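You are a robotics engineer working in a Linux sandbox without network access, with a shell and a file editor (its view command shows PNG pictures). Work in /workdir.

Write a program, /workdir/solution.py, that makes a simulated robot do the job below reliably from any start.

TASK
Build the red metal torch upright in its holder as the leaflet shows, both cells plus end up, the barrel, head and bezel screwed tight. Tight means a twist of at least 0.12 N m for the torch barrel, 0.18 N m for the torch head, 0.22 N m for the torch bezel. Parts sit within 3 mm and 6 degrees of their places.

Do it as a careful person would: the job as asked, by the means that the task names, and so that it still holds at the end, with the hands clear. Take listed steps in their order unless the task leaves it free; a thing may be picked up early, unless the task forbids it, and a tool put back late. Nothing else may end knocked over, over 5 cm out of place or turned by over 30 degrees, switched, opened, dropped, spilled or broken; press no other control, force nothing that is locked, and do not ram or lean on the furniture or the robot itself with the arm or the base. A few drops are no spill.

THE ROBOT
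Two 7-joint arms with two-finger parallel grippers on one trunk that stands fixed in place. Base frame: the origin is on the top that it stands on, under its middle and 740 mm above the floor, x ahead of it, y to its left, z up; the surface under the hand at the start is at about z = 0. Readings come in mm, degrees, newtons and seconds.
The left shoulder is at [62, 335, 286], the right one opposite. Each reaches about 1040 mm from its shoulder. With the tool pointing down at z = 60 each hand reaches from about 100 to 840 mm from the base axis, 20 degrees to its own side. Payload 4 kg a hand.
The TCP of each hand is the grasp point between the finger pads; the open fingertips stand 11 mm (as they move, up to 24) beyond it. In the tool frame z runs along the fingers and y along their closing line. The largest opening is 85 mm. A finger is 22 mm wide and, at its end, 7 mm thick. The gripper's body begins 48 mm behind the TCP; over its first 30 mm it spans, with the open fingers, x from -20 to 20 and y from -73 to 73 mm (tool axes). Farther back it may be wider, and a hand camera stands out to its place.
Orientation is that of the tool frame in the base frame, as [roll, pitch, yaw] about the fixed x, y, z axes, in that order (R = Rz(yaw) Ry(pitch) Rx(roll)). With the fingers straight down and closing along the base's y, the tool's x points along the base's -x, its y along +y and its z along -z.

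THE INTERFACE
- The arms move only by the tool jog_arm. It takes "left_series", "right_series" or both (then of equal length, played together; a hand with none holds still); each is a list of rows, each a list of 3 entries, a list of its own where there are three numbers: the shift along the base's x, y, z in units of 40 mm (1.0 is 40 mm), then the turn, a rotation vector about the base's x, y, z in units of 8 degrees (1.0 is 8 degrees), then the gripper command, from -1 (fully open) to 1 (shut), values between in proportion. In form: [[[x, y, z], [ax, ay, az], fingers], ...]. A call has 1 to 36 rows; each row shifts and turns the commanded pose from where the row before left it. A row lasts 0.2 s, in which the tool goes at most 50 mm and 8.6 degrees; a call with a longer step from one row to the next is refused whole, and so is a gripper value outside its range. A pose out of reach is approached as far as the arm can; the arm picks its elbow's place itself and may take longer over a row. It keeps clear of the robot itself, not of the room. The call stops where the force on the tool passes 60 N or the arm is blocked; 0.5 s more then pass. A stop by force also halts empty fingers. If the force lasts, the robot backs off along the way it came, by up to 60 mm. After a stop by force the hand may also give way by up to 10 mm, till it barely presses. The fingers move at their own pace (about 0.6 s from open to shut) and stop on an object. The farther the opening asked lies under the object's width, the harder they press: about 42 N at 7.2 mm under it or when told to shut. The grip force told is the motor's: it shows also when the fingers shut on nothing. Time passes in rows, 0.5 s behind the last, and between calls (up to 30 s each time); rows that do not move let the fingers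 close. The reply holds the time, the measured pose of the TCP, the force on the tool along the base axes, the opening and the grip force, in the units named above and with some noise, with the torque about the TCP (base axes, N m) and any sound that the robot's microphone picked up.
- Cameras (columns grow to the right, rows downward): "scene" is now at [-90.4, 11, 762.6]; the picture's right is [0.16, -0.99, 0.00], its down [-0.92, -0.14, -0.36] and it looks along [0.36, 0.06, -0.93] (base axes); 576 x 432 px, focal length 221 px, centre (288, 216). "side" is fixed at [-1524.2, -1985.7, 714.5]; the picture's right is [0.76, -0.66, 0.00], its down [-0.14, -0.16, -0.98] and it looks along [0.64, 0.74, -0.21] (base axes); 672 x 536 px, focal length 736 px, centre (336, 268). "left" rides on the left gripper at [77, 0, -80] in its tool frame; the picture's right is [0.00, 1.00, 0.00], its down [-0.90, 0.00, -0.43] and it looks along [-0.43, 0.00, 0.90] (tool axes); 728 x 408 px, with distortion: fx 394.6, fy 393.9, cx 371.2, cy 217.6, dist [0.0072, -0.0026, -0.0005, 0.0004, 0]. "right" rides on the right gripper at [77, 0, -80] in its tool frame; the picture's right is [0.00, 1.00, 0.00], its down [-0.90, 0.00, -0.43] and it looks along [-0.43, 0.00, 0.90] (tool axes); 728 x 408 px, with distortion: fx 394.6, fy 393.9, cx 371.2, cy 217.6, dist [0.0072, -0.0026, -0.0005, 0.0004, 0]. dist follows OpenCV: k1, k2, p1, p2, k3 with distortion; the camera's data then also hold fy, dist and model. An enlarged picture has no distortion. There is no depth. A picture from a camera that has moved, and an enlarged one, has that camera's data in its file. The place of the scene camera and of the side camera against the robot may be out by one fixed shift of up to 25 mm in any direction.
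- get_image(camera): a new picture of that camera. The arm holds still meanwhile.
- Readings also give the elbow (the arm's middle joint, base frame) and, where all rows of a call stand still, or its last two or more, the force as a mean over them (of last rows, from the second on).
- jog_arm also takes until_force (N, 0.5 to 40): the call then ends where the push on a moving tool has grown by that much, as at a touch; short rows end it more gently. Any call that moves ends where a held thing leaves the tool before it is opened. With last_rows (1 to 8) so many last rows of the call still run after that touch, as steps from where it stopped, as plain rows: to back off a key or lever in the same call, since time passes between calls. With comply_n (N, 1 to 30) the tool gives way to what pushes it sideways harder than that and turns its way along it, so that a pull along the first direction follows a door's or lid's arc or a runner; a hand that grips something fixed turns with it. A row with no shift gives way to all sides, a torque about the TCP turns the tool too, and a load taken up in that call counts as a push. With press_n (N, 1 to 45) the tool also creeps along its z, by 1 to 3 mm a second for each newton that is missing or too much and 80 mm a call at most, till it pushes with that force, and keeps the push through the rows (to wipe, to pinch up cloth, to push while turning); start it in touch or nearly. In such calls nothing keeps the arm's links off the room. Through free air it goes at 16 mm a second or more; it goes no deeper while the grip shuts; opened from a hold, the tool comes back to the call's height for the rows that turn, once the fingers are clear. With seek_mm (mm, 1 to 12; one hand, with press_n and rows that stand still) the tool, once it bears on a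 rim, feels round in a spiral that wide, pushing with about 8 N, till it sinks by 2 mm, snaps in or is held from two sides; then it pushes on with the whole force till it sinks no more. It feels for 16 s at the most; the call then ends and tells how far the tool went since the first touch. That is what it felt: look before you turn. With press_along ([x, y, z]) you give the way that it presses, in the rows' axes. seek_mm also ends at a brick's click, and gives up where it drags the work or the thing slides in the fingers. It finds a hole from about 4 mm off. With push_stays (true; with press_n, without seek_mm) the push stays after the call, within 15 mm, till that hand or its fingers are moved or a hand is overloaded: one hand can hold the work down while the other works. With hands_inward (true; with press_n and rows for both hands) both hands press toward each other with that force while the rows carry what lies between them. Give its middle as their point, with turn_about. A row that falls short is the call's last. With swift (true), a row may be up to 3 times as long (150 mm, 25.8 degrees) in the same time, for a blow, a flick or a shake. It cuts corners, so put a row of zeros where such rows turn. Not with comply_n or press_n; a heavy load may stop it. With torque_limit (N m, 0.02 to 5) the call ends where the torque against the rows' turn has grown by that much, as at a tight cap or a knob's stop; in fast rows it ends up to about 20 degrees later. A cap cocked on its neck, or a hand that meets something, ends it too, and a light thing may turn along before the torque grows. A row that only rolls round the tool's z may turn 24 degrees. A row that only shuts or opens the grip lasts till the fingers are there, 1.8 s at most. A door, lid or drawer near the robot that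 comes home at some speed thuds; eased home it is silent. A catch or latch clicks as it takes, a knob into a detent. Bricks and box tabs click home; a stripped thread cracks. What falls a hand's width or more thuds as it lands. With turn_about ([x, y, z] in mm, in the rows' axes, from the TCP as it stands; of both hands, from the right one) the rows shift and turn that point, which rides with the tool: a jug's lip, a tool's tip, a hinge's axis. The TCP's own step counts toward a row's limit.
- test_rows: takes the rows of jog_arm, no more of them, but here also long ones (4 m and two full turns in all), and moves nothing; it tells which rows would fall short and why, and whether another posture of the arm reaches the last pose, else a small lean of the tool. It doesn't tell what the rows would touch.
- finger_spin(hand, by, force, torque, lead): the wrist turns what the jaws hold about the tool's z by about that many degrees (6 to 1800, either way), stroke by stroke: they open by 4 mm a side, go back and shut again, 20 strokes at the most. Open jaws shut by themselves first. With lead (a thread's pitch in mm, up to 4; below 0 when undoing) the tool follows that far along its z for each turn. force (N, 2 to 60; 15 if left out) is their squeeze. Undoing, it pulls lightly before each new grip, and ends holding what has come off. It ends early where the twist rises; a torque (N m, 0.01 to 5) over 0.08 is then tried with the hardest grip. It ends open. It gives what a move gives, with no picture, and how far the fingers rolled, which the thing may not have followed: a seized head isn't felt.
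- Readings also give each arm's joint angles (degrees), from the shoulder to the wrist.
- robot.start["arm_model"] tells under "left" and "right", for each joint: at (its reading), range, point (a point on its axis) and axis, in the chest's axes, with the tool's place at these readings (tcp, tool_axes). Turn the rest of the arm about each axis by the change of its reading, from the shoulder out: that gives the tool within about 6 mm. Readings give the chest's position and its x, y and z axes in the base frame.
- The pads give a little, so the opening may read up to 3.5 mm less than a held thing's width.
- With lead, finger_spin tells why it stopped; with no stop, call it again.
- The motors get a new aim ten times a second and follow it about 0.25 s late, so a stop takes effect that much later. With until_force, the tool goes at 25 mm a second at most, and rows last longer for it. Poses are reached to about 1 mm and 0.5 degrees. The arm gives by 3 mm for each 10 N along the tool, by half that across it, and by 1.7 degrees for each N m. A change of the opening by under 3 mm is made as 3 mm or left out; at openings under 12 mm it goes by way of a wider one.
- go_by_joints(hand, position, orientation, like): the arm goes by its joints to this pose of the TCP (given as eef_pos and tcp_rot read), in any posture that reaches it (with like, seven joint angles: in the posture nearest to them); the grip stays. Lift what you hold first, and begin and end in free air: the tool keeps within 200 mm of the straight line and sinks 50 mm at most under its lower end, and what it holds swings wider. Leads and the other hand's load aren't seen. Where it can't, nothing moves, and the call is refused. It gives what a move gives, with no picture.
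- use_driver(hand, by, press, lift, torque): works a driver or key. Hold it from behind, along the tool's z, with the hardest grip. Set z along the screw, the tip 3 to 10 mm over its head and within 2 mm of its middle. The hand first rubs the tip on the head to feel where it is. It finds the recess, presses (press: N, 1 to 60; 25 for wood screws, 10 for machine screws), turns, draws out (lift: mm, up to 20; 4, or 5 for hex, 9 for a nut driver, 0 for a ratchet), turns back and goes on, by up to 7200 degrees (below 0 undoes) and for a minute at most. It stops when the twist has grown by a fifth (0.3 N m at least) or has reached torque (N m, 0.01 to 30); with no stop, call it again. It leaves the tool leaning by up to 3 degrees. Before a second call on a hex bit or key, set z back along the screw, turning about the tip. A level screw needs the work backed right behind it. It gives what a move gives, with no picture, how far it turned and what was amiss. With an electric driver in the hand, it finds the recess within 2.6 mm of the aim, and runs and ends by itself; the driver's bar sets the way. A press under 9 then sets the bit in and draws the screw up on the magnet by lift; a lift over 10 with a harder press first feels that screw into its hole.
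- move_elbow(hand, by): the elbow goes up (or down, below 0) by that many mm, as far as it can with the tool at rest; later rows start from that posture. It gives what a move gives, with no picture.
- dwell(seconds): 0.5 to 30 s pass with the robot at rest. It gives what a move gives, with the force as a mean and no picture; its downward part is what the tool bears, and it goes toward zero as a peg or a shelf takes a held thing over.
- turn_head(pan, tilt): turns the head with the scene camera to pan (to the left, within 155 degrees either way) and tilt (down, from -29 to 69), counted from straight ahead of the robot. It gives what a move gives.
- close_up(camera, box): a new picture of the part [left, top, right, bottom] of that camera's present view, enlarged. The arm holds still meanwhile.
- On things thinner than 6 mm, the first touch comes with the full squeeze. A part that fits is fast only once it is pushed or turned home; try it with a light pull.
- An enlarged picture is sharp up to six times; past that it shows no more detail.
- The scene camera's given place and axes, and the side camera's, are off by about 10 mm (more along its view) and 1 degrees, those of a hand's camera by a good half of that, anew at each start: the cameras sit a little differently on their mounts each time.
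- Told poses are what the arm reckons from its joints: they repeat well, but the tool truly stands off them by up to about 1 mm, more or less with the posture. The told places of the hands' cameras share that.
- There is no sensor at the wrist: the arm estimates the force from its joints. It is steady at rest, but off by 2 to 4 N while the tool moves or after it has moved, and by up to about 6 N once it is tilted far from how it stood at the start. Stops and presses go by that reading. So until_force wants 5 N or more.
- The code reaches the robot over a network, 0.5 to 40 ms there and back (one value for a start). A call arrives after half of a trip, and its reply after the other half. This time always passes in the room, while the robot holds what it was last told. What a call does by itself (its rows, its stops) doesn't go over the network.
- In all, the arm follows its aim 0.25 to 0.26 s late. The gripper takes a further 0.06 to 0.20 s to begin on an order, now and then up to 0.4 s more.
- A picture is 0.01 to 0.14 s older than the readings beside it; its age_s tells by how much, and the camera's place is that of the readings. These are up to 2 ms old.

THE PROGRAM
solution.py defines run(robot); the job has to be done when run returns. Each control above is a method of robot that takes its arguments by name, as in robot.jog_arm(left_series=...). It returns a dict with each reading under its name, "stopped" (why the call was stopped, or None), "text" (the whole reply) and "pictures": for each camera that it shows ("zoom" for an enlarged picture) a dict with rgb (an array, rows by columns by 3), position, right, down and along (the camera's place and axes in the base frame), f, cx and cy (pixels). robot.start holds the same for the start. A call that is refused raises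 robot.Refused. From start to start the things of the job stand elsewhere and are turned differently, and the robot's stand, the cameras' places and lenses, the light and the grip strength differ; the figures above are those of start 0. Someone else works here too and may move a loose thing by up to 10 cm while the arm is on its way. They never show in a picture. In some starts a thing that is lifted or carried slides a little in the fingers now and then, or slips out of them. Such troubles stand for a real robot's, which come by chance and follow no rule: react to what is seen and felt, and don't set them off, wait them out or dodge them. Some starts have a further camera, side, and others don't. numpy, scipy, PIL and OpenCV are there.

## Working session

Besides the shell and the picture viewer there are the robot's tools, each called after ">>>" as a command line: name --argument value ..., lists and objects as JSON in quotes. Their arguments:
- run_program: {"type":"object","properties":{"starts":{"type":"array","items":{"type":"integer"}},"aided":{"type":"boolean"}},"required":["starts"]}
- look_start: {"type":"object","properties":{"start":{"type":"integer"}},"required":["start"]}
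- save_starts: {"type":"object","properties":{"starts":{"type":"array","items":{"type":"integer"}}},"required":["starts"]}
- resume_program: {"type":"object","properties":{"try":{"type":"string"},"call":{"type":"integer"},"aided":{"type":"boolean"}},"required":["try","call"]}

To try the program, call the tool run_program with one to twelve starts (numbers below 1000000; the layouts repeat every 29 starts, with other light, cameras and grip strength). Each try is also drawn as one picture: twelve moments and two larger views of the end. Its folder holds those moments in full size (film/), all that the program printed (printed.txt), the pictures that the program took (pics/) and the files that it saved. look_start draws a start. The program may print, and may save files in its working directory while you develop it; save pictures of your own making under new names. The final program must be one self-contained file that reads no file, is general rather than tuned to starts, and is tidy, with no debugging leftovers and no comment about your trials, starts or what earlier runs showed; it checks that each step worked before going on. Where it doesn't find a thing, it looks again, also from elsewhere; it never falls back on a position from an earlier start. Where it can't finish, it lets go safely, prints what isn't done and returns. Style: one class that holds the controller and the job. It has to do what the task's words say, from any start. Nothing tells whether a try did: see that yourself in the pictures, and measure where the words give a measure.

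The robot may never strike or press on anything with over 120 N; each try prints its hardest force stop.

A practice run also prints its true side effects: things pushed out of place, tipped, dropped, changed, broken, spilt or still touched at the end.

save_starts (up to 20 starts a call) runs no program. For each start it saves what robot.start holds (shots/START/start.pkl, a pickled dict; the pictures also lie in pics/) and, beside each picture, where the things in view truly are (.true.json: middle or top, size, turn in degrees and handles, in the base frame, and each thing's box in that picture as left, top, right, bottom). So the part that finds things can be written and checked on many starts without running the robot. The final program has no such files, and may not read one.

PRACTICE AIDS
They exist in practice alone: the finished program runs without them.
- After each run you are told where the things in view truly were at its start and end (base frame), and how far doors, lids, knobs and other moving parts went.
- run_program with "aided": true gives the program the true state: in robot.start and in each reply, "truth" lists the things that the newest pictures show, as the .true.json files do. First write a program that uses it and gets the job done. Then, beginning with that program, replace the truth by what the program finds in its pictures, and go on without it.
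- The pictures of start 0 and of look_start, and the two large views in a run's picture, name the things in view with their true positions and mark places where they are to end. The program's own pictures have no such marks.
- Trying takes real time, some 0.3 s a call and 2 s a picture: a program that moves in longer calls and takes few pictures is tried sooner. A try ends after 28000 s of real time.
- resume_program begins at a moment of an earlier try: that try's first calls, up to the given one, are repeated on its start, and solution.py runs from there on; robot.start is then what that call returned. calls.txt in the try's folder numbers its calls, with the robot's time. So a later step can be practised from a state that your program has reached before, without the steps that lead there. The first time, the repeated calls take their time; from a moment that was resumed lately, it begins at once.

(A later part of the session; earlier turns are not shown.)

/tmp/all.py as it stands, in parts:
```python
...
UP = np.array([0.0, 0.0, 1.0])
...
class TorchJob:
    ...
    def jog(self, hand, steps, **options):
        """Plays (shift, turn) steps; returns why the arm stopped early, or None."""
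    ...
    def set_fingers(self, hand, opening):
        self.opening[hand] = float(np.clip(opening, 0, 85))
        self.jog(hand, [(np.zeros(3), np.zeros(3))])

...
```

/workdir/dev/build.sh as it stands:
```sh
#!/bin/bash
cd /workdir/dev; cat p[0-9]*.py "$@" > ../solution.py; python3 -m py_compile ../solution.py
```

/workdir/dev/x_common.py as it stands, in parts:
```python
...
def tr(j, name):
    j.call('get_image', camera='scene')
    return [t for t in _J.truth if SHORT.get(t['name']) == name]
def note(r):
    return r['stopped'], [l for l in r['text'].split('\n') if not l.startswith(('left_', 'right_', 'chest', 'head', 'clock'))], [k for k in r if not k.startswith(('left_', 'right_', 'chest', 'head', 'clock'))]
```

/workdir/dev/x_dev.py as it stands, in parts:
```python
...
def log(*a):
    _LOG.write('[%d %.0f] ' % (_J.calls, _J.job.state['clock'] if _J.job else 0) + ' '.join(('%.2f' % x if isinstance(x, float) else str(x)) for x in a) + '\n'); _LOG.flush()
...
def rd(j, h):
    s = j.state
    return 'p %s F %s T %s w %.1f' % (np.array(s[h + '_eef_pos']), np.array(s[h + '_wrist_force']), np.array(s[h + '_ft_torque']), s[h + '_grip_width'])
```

>>> resume_program --try "015_start3" --call 125 --aided true

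```text
start 3: the program ran to its end; ended at 332 s after 67 calls; force stops 0; side effects: none; picture: runs/016_start3/film.png
truly, at the start (base frame, mm): tail cap middle [80.0, -142.0, 16.0], turned 57.0 degrees; round cell middle [189.0, 254.0, 25.0], turned 74.0 degrees; round cell middle [250.0, 229.0, 25.0], turned 103.0 degrees; led holder middle [139.0, -113.0, 7.0], turned 178.0 degrees; wide reflector middle [300.0, -182.0, 12.0], turned -171.0 degrees; round lens middle [13.0, -182.0, 5.0], turned -101.0 degrees; torch barrel middle [160.0, 102.0, 66.0], turned -112.0 degrees; torch head middle [357.0, -278.0, 21.0], turned -152.0 degrees; torch bezel middle [272.0, 17.0, 10.0], turned -53.0 degrees; leaflet middle [467.0, -14.0, 133.0], turned -90.0 degrees; reflector carton middle [535.0, 315.0, 60.0], turned -88.0 degrees; lens carton middle [540.0, -370.0, 45.0], turned -93.0 degrees; barrel peg middle [160.0, 102.0, 14.0], turned -112.0 degrees
truly, at the end (base frame, mm): tail cap middle [175.0, -20.0, 24.0], turned 87.0 degrees; round cell middle [189.0, 254.0, 25.0], turned 74.0 degrees; round cell middle [250.0, 229.0, 25.0], turned 103.0 degrees; led holder middle [139.0, -113.0, 7.0], turned 178.0 degrees; wide reflector middle [300.0, -182.0, 12.0], turned -171.0 degrees; round lens middle [13.0, -182.0, 5.0], turned -101.0 degrees; torch barrel middle [175.0, -20.0, 88.0], turned -74.0 degrees; torch head middle [357.0, -278.0, 21.0], turned -152.0 degrees; torch bezel middle [272.0, 17.0, 10.0], turned -53.0 degrees; barrel peg middle [160.0, 102.0, 14.0], turned -112.0 degrees; leaflet middle [467.0, -14.0, 133.0], turned -90.0 degrees
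```

```bash
cd /workdir; cat runs/016*/log.txt | cut -c1-320
```

```text
[1 287] p [175.2 -21.1 141.7] F [-1.1 -0.8  0.2] T [ 0.2  -0.12 -0.14] w 48.4 (-108.0, [32.0, 147.0], 0, 88.0)
[5 290] grip p [175.  -20.2 140.6] F [-0.8 -1.8  1.6] T [ 0.28 -0.13 -0.11] w 32.0 (-108.0, [32.0, 147.0], 0, 88.0)
[7 292] ('stopped in row 6 (left hand): the torque grew by the amount asked; the commanded pose is now the measured one', ["left joints allow a turn about the tool's z of: [120.0, -350.0]", 'stopped in row 6 (left hand): the torque grew by the amount asked; the commanded pose is now the measured one']) p [175.1 -20.2 1
[9 294] open p [175.1 -20.2 140.5] F [ 0.3 -2.2  0.5] T [0.4  0.13 0.18] w 45.2 (-140.0, [32.0, 147.0], 0, 89.0)
[10 295] back p [174.4 -20.4 140.5] F [-0.4 -0.1 -0.5] T [0.03 0.16 0.03] w 45.2
[12 296] grip p [175.  -20.6 140.4] F [-0.7 -0.7 -0.2] T [0.1  0.22 0.01] w 32.4 (-140.0, [31.0, 147.0], 0, 89.0)
[14 300] (None, ["left joints allow a turn about the tool's z of: [110.0, -360.0]"]) p [175.  -20.6 140.1] F [-1.   0.5  0.5] T [-0.32  0.33  0.03] w 32.4 [179.6, 0.6, 153.0] (130.0, [31.0, 147.0], 0, 88.0)
[16 301] open p [175.  -20.6 140. ] F [-0.4  0.5  0. ] T [-0.31  0.12  0.01] w 45.5 (130.0, [31.0, 147.0], 0, 88.0)
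[17 302] back p [174.5 -20.3 140.1] F [-0.3 -0.7  1.1] T [-0.01  0.09  0.03] w 45.5
[19 303] grip p [174.8 -20.5 140. ] F [-0.4 -0.3  1.1] T [-0.09  0.09  0.08] w 32.0 (130.0, [31.0, 147.0], 0, 88.0)
[21 307] (None, ["left joints allow a turn about the tool's z of: [100.0, -230.0]"]) p [174.9 -20.3 140.3] F [ 0.6 -0.6  0.7] T [0.11 0.28 0.  ] w 32.0 [179.4, 0.6, 142.8] (40.0, [31.0, 147.0], 0, 88.0)
[23 308] open p [175.  -20.3 140.3] F [ 1.1 -0.5  0.7] T [ 0.09  0.24 -0.02] w 45.2 (40.0, [31.0, 146.0], 0, 88.0)
[24 310] back p [174.4 -20.3 140.1] F [ 1.8 -0.9  0.7] T [-0.03  0.35 -0.01] w 45.2
[26 311] grip p [175.1 -20.2 140.2] F [ 1.6 -1.5  0.5] T [ 0.06  0.29 -0.04] w 32.4 (40.0, [31.0, 146.0], 0, 88.0)
[28 314] (None, ["left joints allow a turn about the tool's z of: [90.0, -180.0]"]) p [174.7 -20.5 140.3] F [ 0.8 -0.5  0.8] T [ 0.05  0.29 -0.07] w 32.4 [179.4, 0.7, 133.0] (-50.0, [31.0, 146.0], 0, 88.0)
[30 315] open p [174.7 -20.6 140.5] F [ 1.  -0.4  0.9] T [ 0.09  0.24 -0.11] w 45.5 (-50.0, [30.0, 146.0], 0, 88.0)
[31 317] back p [174.7 -20.2 140.1] F [ 0.5 -0.7 -0.2] T [-0.09  0.23  0.1 ] w 45.5
[33 318] grip p [175.  -20.5 141. ] F [-0.3 -0.5  0.7] T [ 0.07  0.11 -0.09] w 32.4 (-50.0, [30.0, 146.0], 0, 88.0)
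[35 319] (None, ["left joints allow a turn about the tool's z of: [170.0, -70.0]"]) p [175.  -20.5 141. ] F [-0.3 -0.6 -0.4] T [0.02 0.29 0.01] w 32.4 [179.3, 0.8, -148.1] (-51.0, [30.0, 146.0], 0, 87.0)
[37 320] (None, ["left joints allow a turn about the tool's z of: [170.0, -80.0]"]) p [175.  -20.5 141. ] F [-0.2 -1.   0.5] T [ 0.12  0.32 -0.07] w 32.4 [179.3, 0.8, -149.6] (-52.0, [30.0, 146.0], 0, 87.0)
[39 320] (None, ["left joints allow a turn about the tool's z of: [170.0, -80.0]"]) p [175.  -20.5 141. ] F [ 0.1 -0.5  1.6] T [ 0.05  0.38 -0.1 ] w 32.4 [179.3, 0.8, -151.4] (-54.0, [30.0, 146.0], 0, 87.0)
[41 321] (None, ["left joints allow a turn about the tool's z of: [170.0, -80.0]"]) p [175.1 -20.5 141. ] F [-1.2 -0.1  0.8] T [0.06 0.21 0.  ] w 32.4 [179.3, 0.7, -152.9] (-56.0, [30.0, 146.0], 0, 87.0)
[43 322] (None, ["left joints allow a turn about the tool's z of: [160.0, -80.0]"]) p [175.  -20.6 140.9] F [-0.1  0.1  1.1] T [-0.02  0.27 -0.06] w 32.4 [179.3, 0.8, -154.2] (-57.0, [30.0, 146.0], 0, 87.0)
[45 323] (None, ["left joints allow a turn about the tool's z of: [160.0, -80.0]"]) p [175.  -20.6 140.9] F [-0.1  0.2  2. ] T [ 0.05  0.22 -0.01] w 32.4 [179.3, 0.8, -155.7] (-58.0, [30.0, 146.0], 0, 87.0)
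[47 324] (None, ["left joints allow a turn about the tool's z of: [160.0, -80.0]"]) p [175.  -20.6 140.9] F [ 0.9 -0.2  2. ] T [0.12 0.22 0.1 ] w 32.4 [179.3, 0.8, -157.2] (-60.0, [30.0, 146.0], 0, 87.0)
[49 324] (None, ["left joints allow a turn about the tool's z of: [160.0, -80.0]"]) p [175.  -20.5 140.9] F [ 0.1 -0.4  1. ] T [ 0.05  0.13 -0.03] w 32.4 [179.3, 0.8, -159.0] (-62.0, [30.0, 146.0], 0, 87.0)
[51 325] (None, ["left joints allow a turn about the tool's z of: [160.0, -90.0]"]) p [175.  -20.6 140.9] F [0.7 0.  1.2] T [-0.01  0.08 -0.07] w 32.4 [179.3, 0.8, -160.5] (-63.0, [30.0, 146.0], 0, 87.0)
[53 326] (None, ["left joints allow a turn about the tool's z of: [160.0, -90.0]"]) p [175.  -20.6 140.9] F [ 0.  -0.7  1.7] T [0.01 0.09 0.06] w 32.4 [179.3, 0.8, -161.8] (-64.0, [30.0, 146.0], 0, 87.0)
[55 327] (None, ["left joints allow a turn about the tool's z of: [160.0, -90.0]"]) p [174.9 -20.5 140.9] F [ 0.2 -1.3 -0.2] T [0.11 0.09 0.06] w 32.4 [179.3, 0.8, -163.3] (-66.0, [30.0, 146.0], 0, 87.0)
[57 327] (None, ["left joints allow a turn about the tool's z of: [150.0, -90.0]"]) p [174.9 -20.6 140.9] F [ 0.4 -1.2 -0.4] T [ 0.07  0.2  -0.01] w 32.4 [179.3, 0.8, -164.6] (-67.0, [30.0, 146.0], 0, 87.0)
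[59 328] (None, ["left joints allow a turn about the tool's z of: [150.0, -90.0]"]) p [174.9 -20.6 140.9] F [-0.6 -0.4  0.2] T [ 0.    0.02 -0.04] w 32.4 [179.3, 0.8, -166.5] (-69.0, [30.0, 146.0], 0, 87.0)
[61 329] (None, ["left joints allow a turn about the tool's z of: [150.0, -90.0]"]) p [175.  -20.6 140.9] F [-1.   0.3  0.5] T [-0.07 -0.03  0.06] w 32.4 [179.3, 0.8, -167.8] (-71.0, [30.0, 146.0], 0, 87.0)
[63 330] (None, ["left joints allow a turn about the tool's z of: [150.0, -100.0]"]) p [174.9 -20.6 140.9] F [-0.5 -0.6 -0.5] T [-0.07  0.02 -0.06] w 32.4 [179.3, 0.8, -169.3] (-72.0, [30.0, 146.0], 0, 87.0)
[65 330] (None, ["left joints allow a turn about the tool's z of: [150.0, -100.0]"]) p [174.9 -20.6 140.9] F [ 0.  -0.1  0.2] T [-0.15 -0.04 -0.1 ] w 32.4 [179.3, 0.8, -170.6] (-73.0, [30.0, 146.0], 0, 87.0)
[67 332] open p [174.9 -20.6 140.9] F [ 0.5 -0.1  0.5] T [-0.15 -0.03 -0.17] w 45.2 (-74.0, [30.0, 146.0], 0, 87.0)
```

```bash
cd /workdir/dev; tail -4 ../runs/016_start3/calls.txt; cat > x_m3.py <<'E'
def run(robot):
    j = TorchJob.__new__(TorchJob); j.robot = robot; j.state = robot.start; j.opening = {'left': 0.0}
    h = 'left'
    def yaw():
        t = tr(j, 'barrel')[0]; c = [t for t in _J.truth if t['name'] == 'tail cap']
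        return t['yaw'], t['foot_top_z'], t['tilt'], c and c[0]['yaw']
    j.set_fingers(h, 0); log('grip', rd(j, h), yaw())
    j.jog(h, [(0 * UP, -5 * UP)] * 5)
    for k in range(40):
        r = j.jog(h, [(0 * UP, -1.0 * UP)]); log(note(_J.reply)[1][1:], rd(j, h), j.state[h + '_tcp_rot'][2], yaw())
    j.set_fingers(h, 45); log('open', rd(j, h), yaw())
E
./build.sh x_dev.py x_common.py x_m3.py
```

```text
189 330.5 s jog_arm
190 330.6 s get_image
191 331.7 s jog_arm
192 331.7 s get_image
```

>>> resume_program --try "016_start3" --call 192 --aided true

```text
start 3: the program ran to its end; ended at 367 s after 85 calls; force stops 0; side effects: none; picture: runs/017_start3/film.png
truly, at the start (base frame, mm): tail cap middle [80.0, -142.0, 16.0], turned 57.0 degrees; round cell middle [189.0, 254.0, 25.0], turned 74.0 degrees; round cell middle [250.0, 229.0, 25.0], turned 103.0 degrees; led holder middle [139.0, -113.0, 7.0], turned 178.0 degrees; wide reflector middle [300.0, -182.0, 12.0], turned -171.0 degrees; round lens middle [13.0, -182.0, 5.0], turned -101.0 degrees; torch barrel middle [160.0, 102.0, 66.0], turned -112.0 degrees; torch head middle [357.0, -278.0, 21.0], turned -152.0 degrees; torch bezel middle [272.0, 17.0, 10.0], turned -53.0 degrees; leaflet middle [467.0, -14.0, 133.0], turned -90.0 degrees; reflector carton middle [535.0, 315.0, 60.0], turned -88.0 degrees; lens carton middle [540.0, -370.0, 45.0], turned -93.0 degrees; barrel peg middle [160.0, 102.0, 14.0], turned -112.0 degrees
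truly, at the end (base frame, mm): tail cap middle [175.0, -20.0, 24.0], turned 87.0 degrees; round cell middle [189.0, 254.0, 25.0], turned 74.0 degrees; round cell middle [250.0, 229.0, 25.0], turned 103.0 degrees; led holder middle [139.0, -113.0, 7.0], turned 178.0 degrees; wide reflector middle [300.0, -182.0, 12.0], turned -171.0 degrees; round lens middle [13.0, -182.0, 5.0], turned -101.0 degrees; torch barrel middle [175.0, -20.0, 88.0], turned -111.0 degrees; torch head middle [357.0, -278.0, 21.0], turned -152.0 degrees; torch bezel middle [272.0, 17.0, 10.0], turned -53.0 degrees; barrel peg middle [160.0, 102.0, 14.0], turned -112.0 degrees; leaflet middle [467.0, -14.0, 133.0], turned -90.0 degrees
```

```bash
cd /workdir; cat runs/017*/log.txt | cut -c1-220
```

```text
[2 333] grip p [175.  -20.4 140.9] F [0.4 0.  0.7] T [-0.13 -0.03 -0.19] w 32.4 (-74.0, [30.0, 146.0], 0, 87.0)
[5 336] [] p [175.  -20.4 140.8] F [ 1.2 -1.8  1.7] T [0.12 0.26 0.21] w 32.4 163.30 (-99.0, [30.0, 146.0], 0, 87.0)
[7 336] [] p [175.  -20.4 140.8] F [ 1.4 -1.7  1.9] T [0.12 0.33 0.28] w 32.4 162.60 (-100.0, [30.0, 146.0], 0, 87.0)
[9 337] [] p [175.  -20.4 140.8] F [ 0.2 -1.4  0.8] T [0.06 0.18 0.22] w 32.4 161.30 (-101.0, [30.0, 146.0], 0, 87.0)
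[11 338] [] p [175.  -20.4 140.8] F [ 0.1 -1.4  1.5] T [0.07 0.24 0.23] w 32.4 160.60 (-102.0, [30.0, 146.0], 0, 87.0)
[13 339] [] p [175.  -20.4 140.8] F [-0.6 -0.6  0.9] T [0.   0.29 0.22] w 32.4 159.50 (-103.0, [30.0, 146.0], 0, 87.0)
[15 340] [] p [175.  -20.4 140.8] F [-0.3 -0.1  0.5] T [0.07 0.26 0.12] w 32.4 158.30 (-104.0, [30.0, 146.0], 0, 87.0)
[17 340] [] p [175.  -20.4 140.8] F [-0.4 -0.3  0.6] T [0.06 0.18 0.1 ] w 32.4 157.60 (-105.0, [30.0, 146.0], 0, 87.0)
[19 341] [] p [175.  -20.4 140.8] F [-0.4  0.5  1.4] T [-0.17  0.12  0.04] w 32.4 156.60 (-106.0, [30.0, 146.0], 0, 87.0)
[21 342] [] p [175.  -20.4 140.8] F [-0.1  0.5  0.9] T [-0.18  0.28  0.16] w 32.4 155.50 (-107.0, [30.0, 146.0], 0, 87.0)
[23 343] [] p [175.  -20.4 140.8] F [ 0.9 -0.3  1.2] T [-0.02  0.41  0.27] w 32.4 154.40 (-108.0, [30.0, 146.0], 0, 87.0)
[25 343] [] p [175.1 -20.4 140.8] F [1.4 0.  1.8] T [0.12 0.51 0.3 ] w 32.4 153.30 (-109.0, [30.0, 146.0], 0, 87.0)
[27 344] [] p [175.1 -20.4 140.8] F [ 1.2 -0.6  1.6] T [0.12 0.56 0.29] w 32.0 152.70 (-109.0, [30.0, 146.0], 0, 87.0)
[29 345] [] p [175.1 -20.4 140.8] F [ 0.7 -0.4  0.8] T [0.13 0.43 0.38] w 32.0 151.50 (-110.0, [30.0, 146.0], 0, 87.0)
[31 346] [] p [175.2 -20.5 140.7] F [ 0.5 -0.8  0.7] T [0.05 0.4  0.37] w 32.0 150.60 (-111.0, [30.0, 146.0], 0, 87.0)
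[33 346] [] p [175.3 -20.5 140.7] F [ 0.8 -1.4  1.7] T [0.04 0.3  0.51] w 32.0 149.60 (-111.0, [30.0, 146.0], 0, 87.0)
[35 347] [] p [175.3 -20.7 140.7] F [-1.1 -1.4  1.3] T [-0.02  0.17  0.47] w 32.0 148.80 (-111.0, [30.0, 146.0], 0, 87.0)
[37 348] [] p [175.3 -20.4 140.7] F [-0.1 -3.8  1.3] T [0.03 0.3  0.45] w 32.0 148.00 (-111.0, [30.0, 146.0], 0, 87.0)
[39 349] [] p [175.3 -20.4 140.7] F [ 0.  -3.3  1.2] T [-0.08  0.4   0.46] w 32.0 146.70 (-111.0, [30.0, 146.0], 0, 87.0)
[41 350] [] p [175.3 -20.6 140.7] F [ 0.  -1.4  1.2] T [-0.18  0.4   0.55] w 32.0 146.10 (-111.0, [30.0, 146.0], 0, 87.0)
[43 350] [] p [175.3 -20.6 140.7] F [ 0.3 -0.9  0.3] T [-0.32  0.29  0.53] w 32.0 145.00 (-111.0, [30.0, 146.0], 0, 87.0)
[45 351] [] p [175.3 -20.6 140.7] F [-0.7 -1.5  0.4] T [-0.1   0.16  0.6 ] w 32.4 144.10 (-111.0, [30.0, 146.0], 0, 87.0)
[47 352] [] p [175.4 -20.5 140.7] F [-0.3 -3.1 -0.2] T [-0.02  0.29  0.64] w 32.4 143.00 (-111.0, [30.0, 146.0], 0, 87.0)
[49 353] [] p [175.1 -20.5 140.7] F [-1.2 -0.8  0.4] T [-0.02  0.11  0.38] w 32.4 141.80 (-111.0, [30.0, 146.0], 0, 87.0)
[51 354] [] p [175.  -20.4 140.6] F [-1.5 -3.   1.4] T [0.02 0.21 0.35] w 32.4 141.00 (-111.0, [30.0, 146.0], 0, 87.0)
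[53 354] [] p [175.2 -20.6 140.6] F [-0.7 -2.   1.3] T [0.02 0.29 0.23] w 32.4 139.60 (-111.0, [30.0, 146.0], 0, 87.0)
[55 355] [] p [175.1 -20.4 140.6] F [-0.9 -3.   0.6] T [-0.09  0.05  0.22] w 32.4 138.70 (-111.0, [30.0, 146.0], 0, 87.0)
[57 356] [] p [175.  -20.5 140.6] F [-0.4 -1.8  0.7] T [-0.06  0.15  0.32] w 32.4 137.90 (-111.0, [30.0, 146.0], 0, 87.0)
[59 357] [] p [175.  -20.4 140.6] F [-1.1 -0.9  1.4] T [-0.08  0.05  0.39] w 32.4 137.00 (-111.0, [30.0, 146.0], 0, 87.0)
[61 357] [] p [174.9 -20.5 140.5] F [ 0.6 -1.1  1.6] T [0.02 0.38 0.3 ] w 32.4 135.70 (-111.0, [30.0, 146.0], 0, 87.0)
[63 358] [] p [174.9 -20.6 140.5] F [0.3 0.2 1.6] T [-0.12  0.16  0.4 ] w 32.4 134.70 (-111.0, [30.0, 146.0], 0, 87.0)
[65 359] [] p [174.8 -20.4 140.6] F [ 0.1 -0.6  1.7] T [0.03 0.09 0.25] w 32.4 133.60 (-111.0, [30.0, 146.0], 0, 87.0)
[67 360] [] p [175.  -20.5 140.5] F [ 1.4 -0.7  0.3] T [0.05 0.26 0.28] w 32.4 132.60 (-111.0, [30.0, 146.0], 0, 87.0)
[69 360] [] p [175.  -20.5 140.5] F [ 0.5 -0.2  1.6] T [0.01 0.18 0.15] w 32.4 131.50 (-111.0, [30.0, 146.0], 0, 87.0)
[71 361] [] p [174.8 -20.3 140.5] F [-1.  -0.8  0.5] T [-0.14 -0.02  0.2 ] w 32.4 130.20 (-111.0, [30.0, 146.0], 0, 87.0)
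[73 362] [] p [174.7 -20.4 140.5] F [-0.9  0.4  0.7] T [-0.2   0.04  0.17] w 32.4 129.50 (-111.0, [30.0, 146.0], 0, 87.0)
[75 363] [] p [174.9 -20.4 140.5] F [-0.2  0.6  0.5] T [-0.03 -0.02  0.22] w 32.0 128.60 (-111.0, [30.0, 146.0], 0, 87.0)
[77 364] [] p [175.  -20.5 140.5] F [0.2 0.3 1.3] T [-0.13  0.06  0.24] w 32.0 127.70 (-111.0, [30.0, 146.0], 0, 87.0)
[79 364] [] p [175.  -20.7 140.5] F [-0.4 -0.6  0.5] T [-0.13  0.09  0.29] w 32.0 126.80 (-111.0, [30.0, 146.0], 0, 87.0)
[81 365] [] p [174.8 -20.4 140.5] F [-0.8 -2.7  0.5] T [-0.19  0.07  0.22] w 32.0 125.90 (-111.0, [30.0, 146.0], 0, 87.0)
[83 366] [] p [174.8 -20.3 140.5] F [-1.  -0.5  0.8] T [-0.15 -0.07  0.38] w 32.0 125.00 (-111.0, [30.0, 146.0], 0, 87.0)
[85 367] open p [174.8 -20.4 140.5] F [ 0.2 -0.2  0.6] T [-0.07  0.03 -0.12] w 45.2 (-111.0, [30.0, 146.0], 0, 87.0)
```

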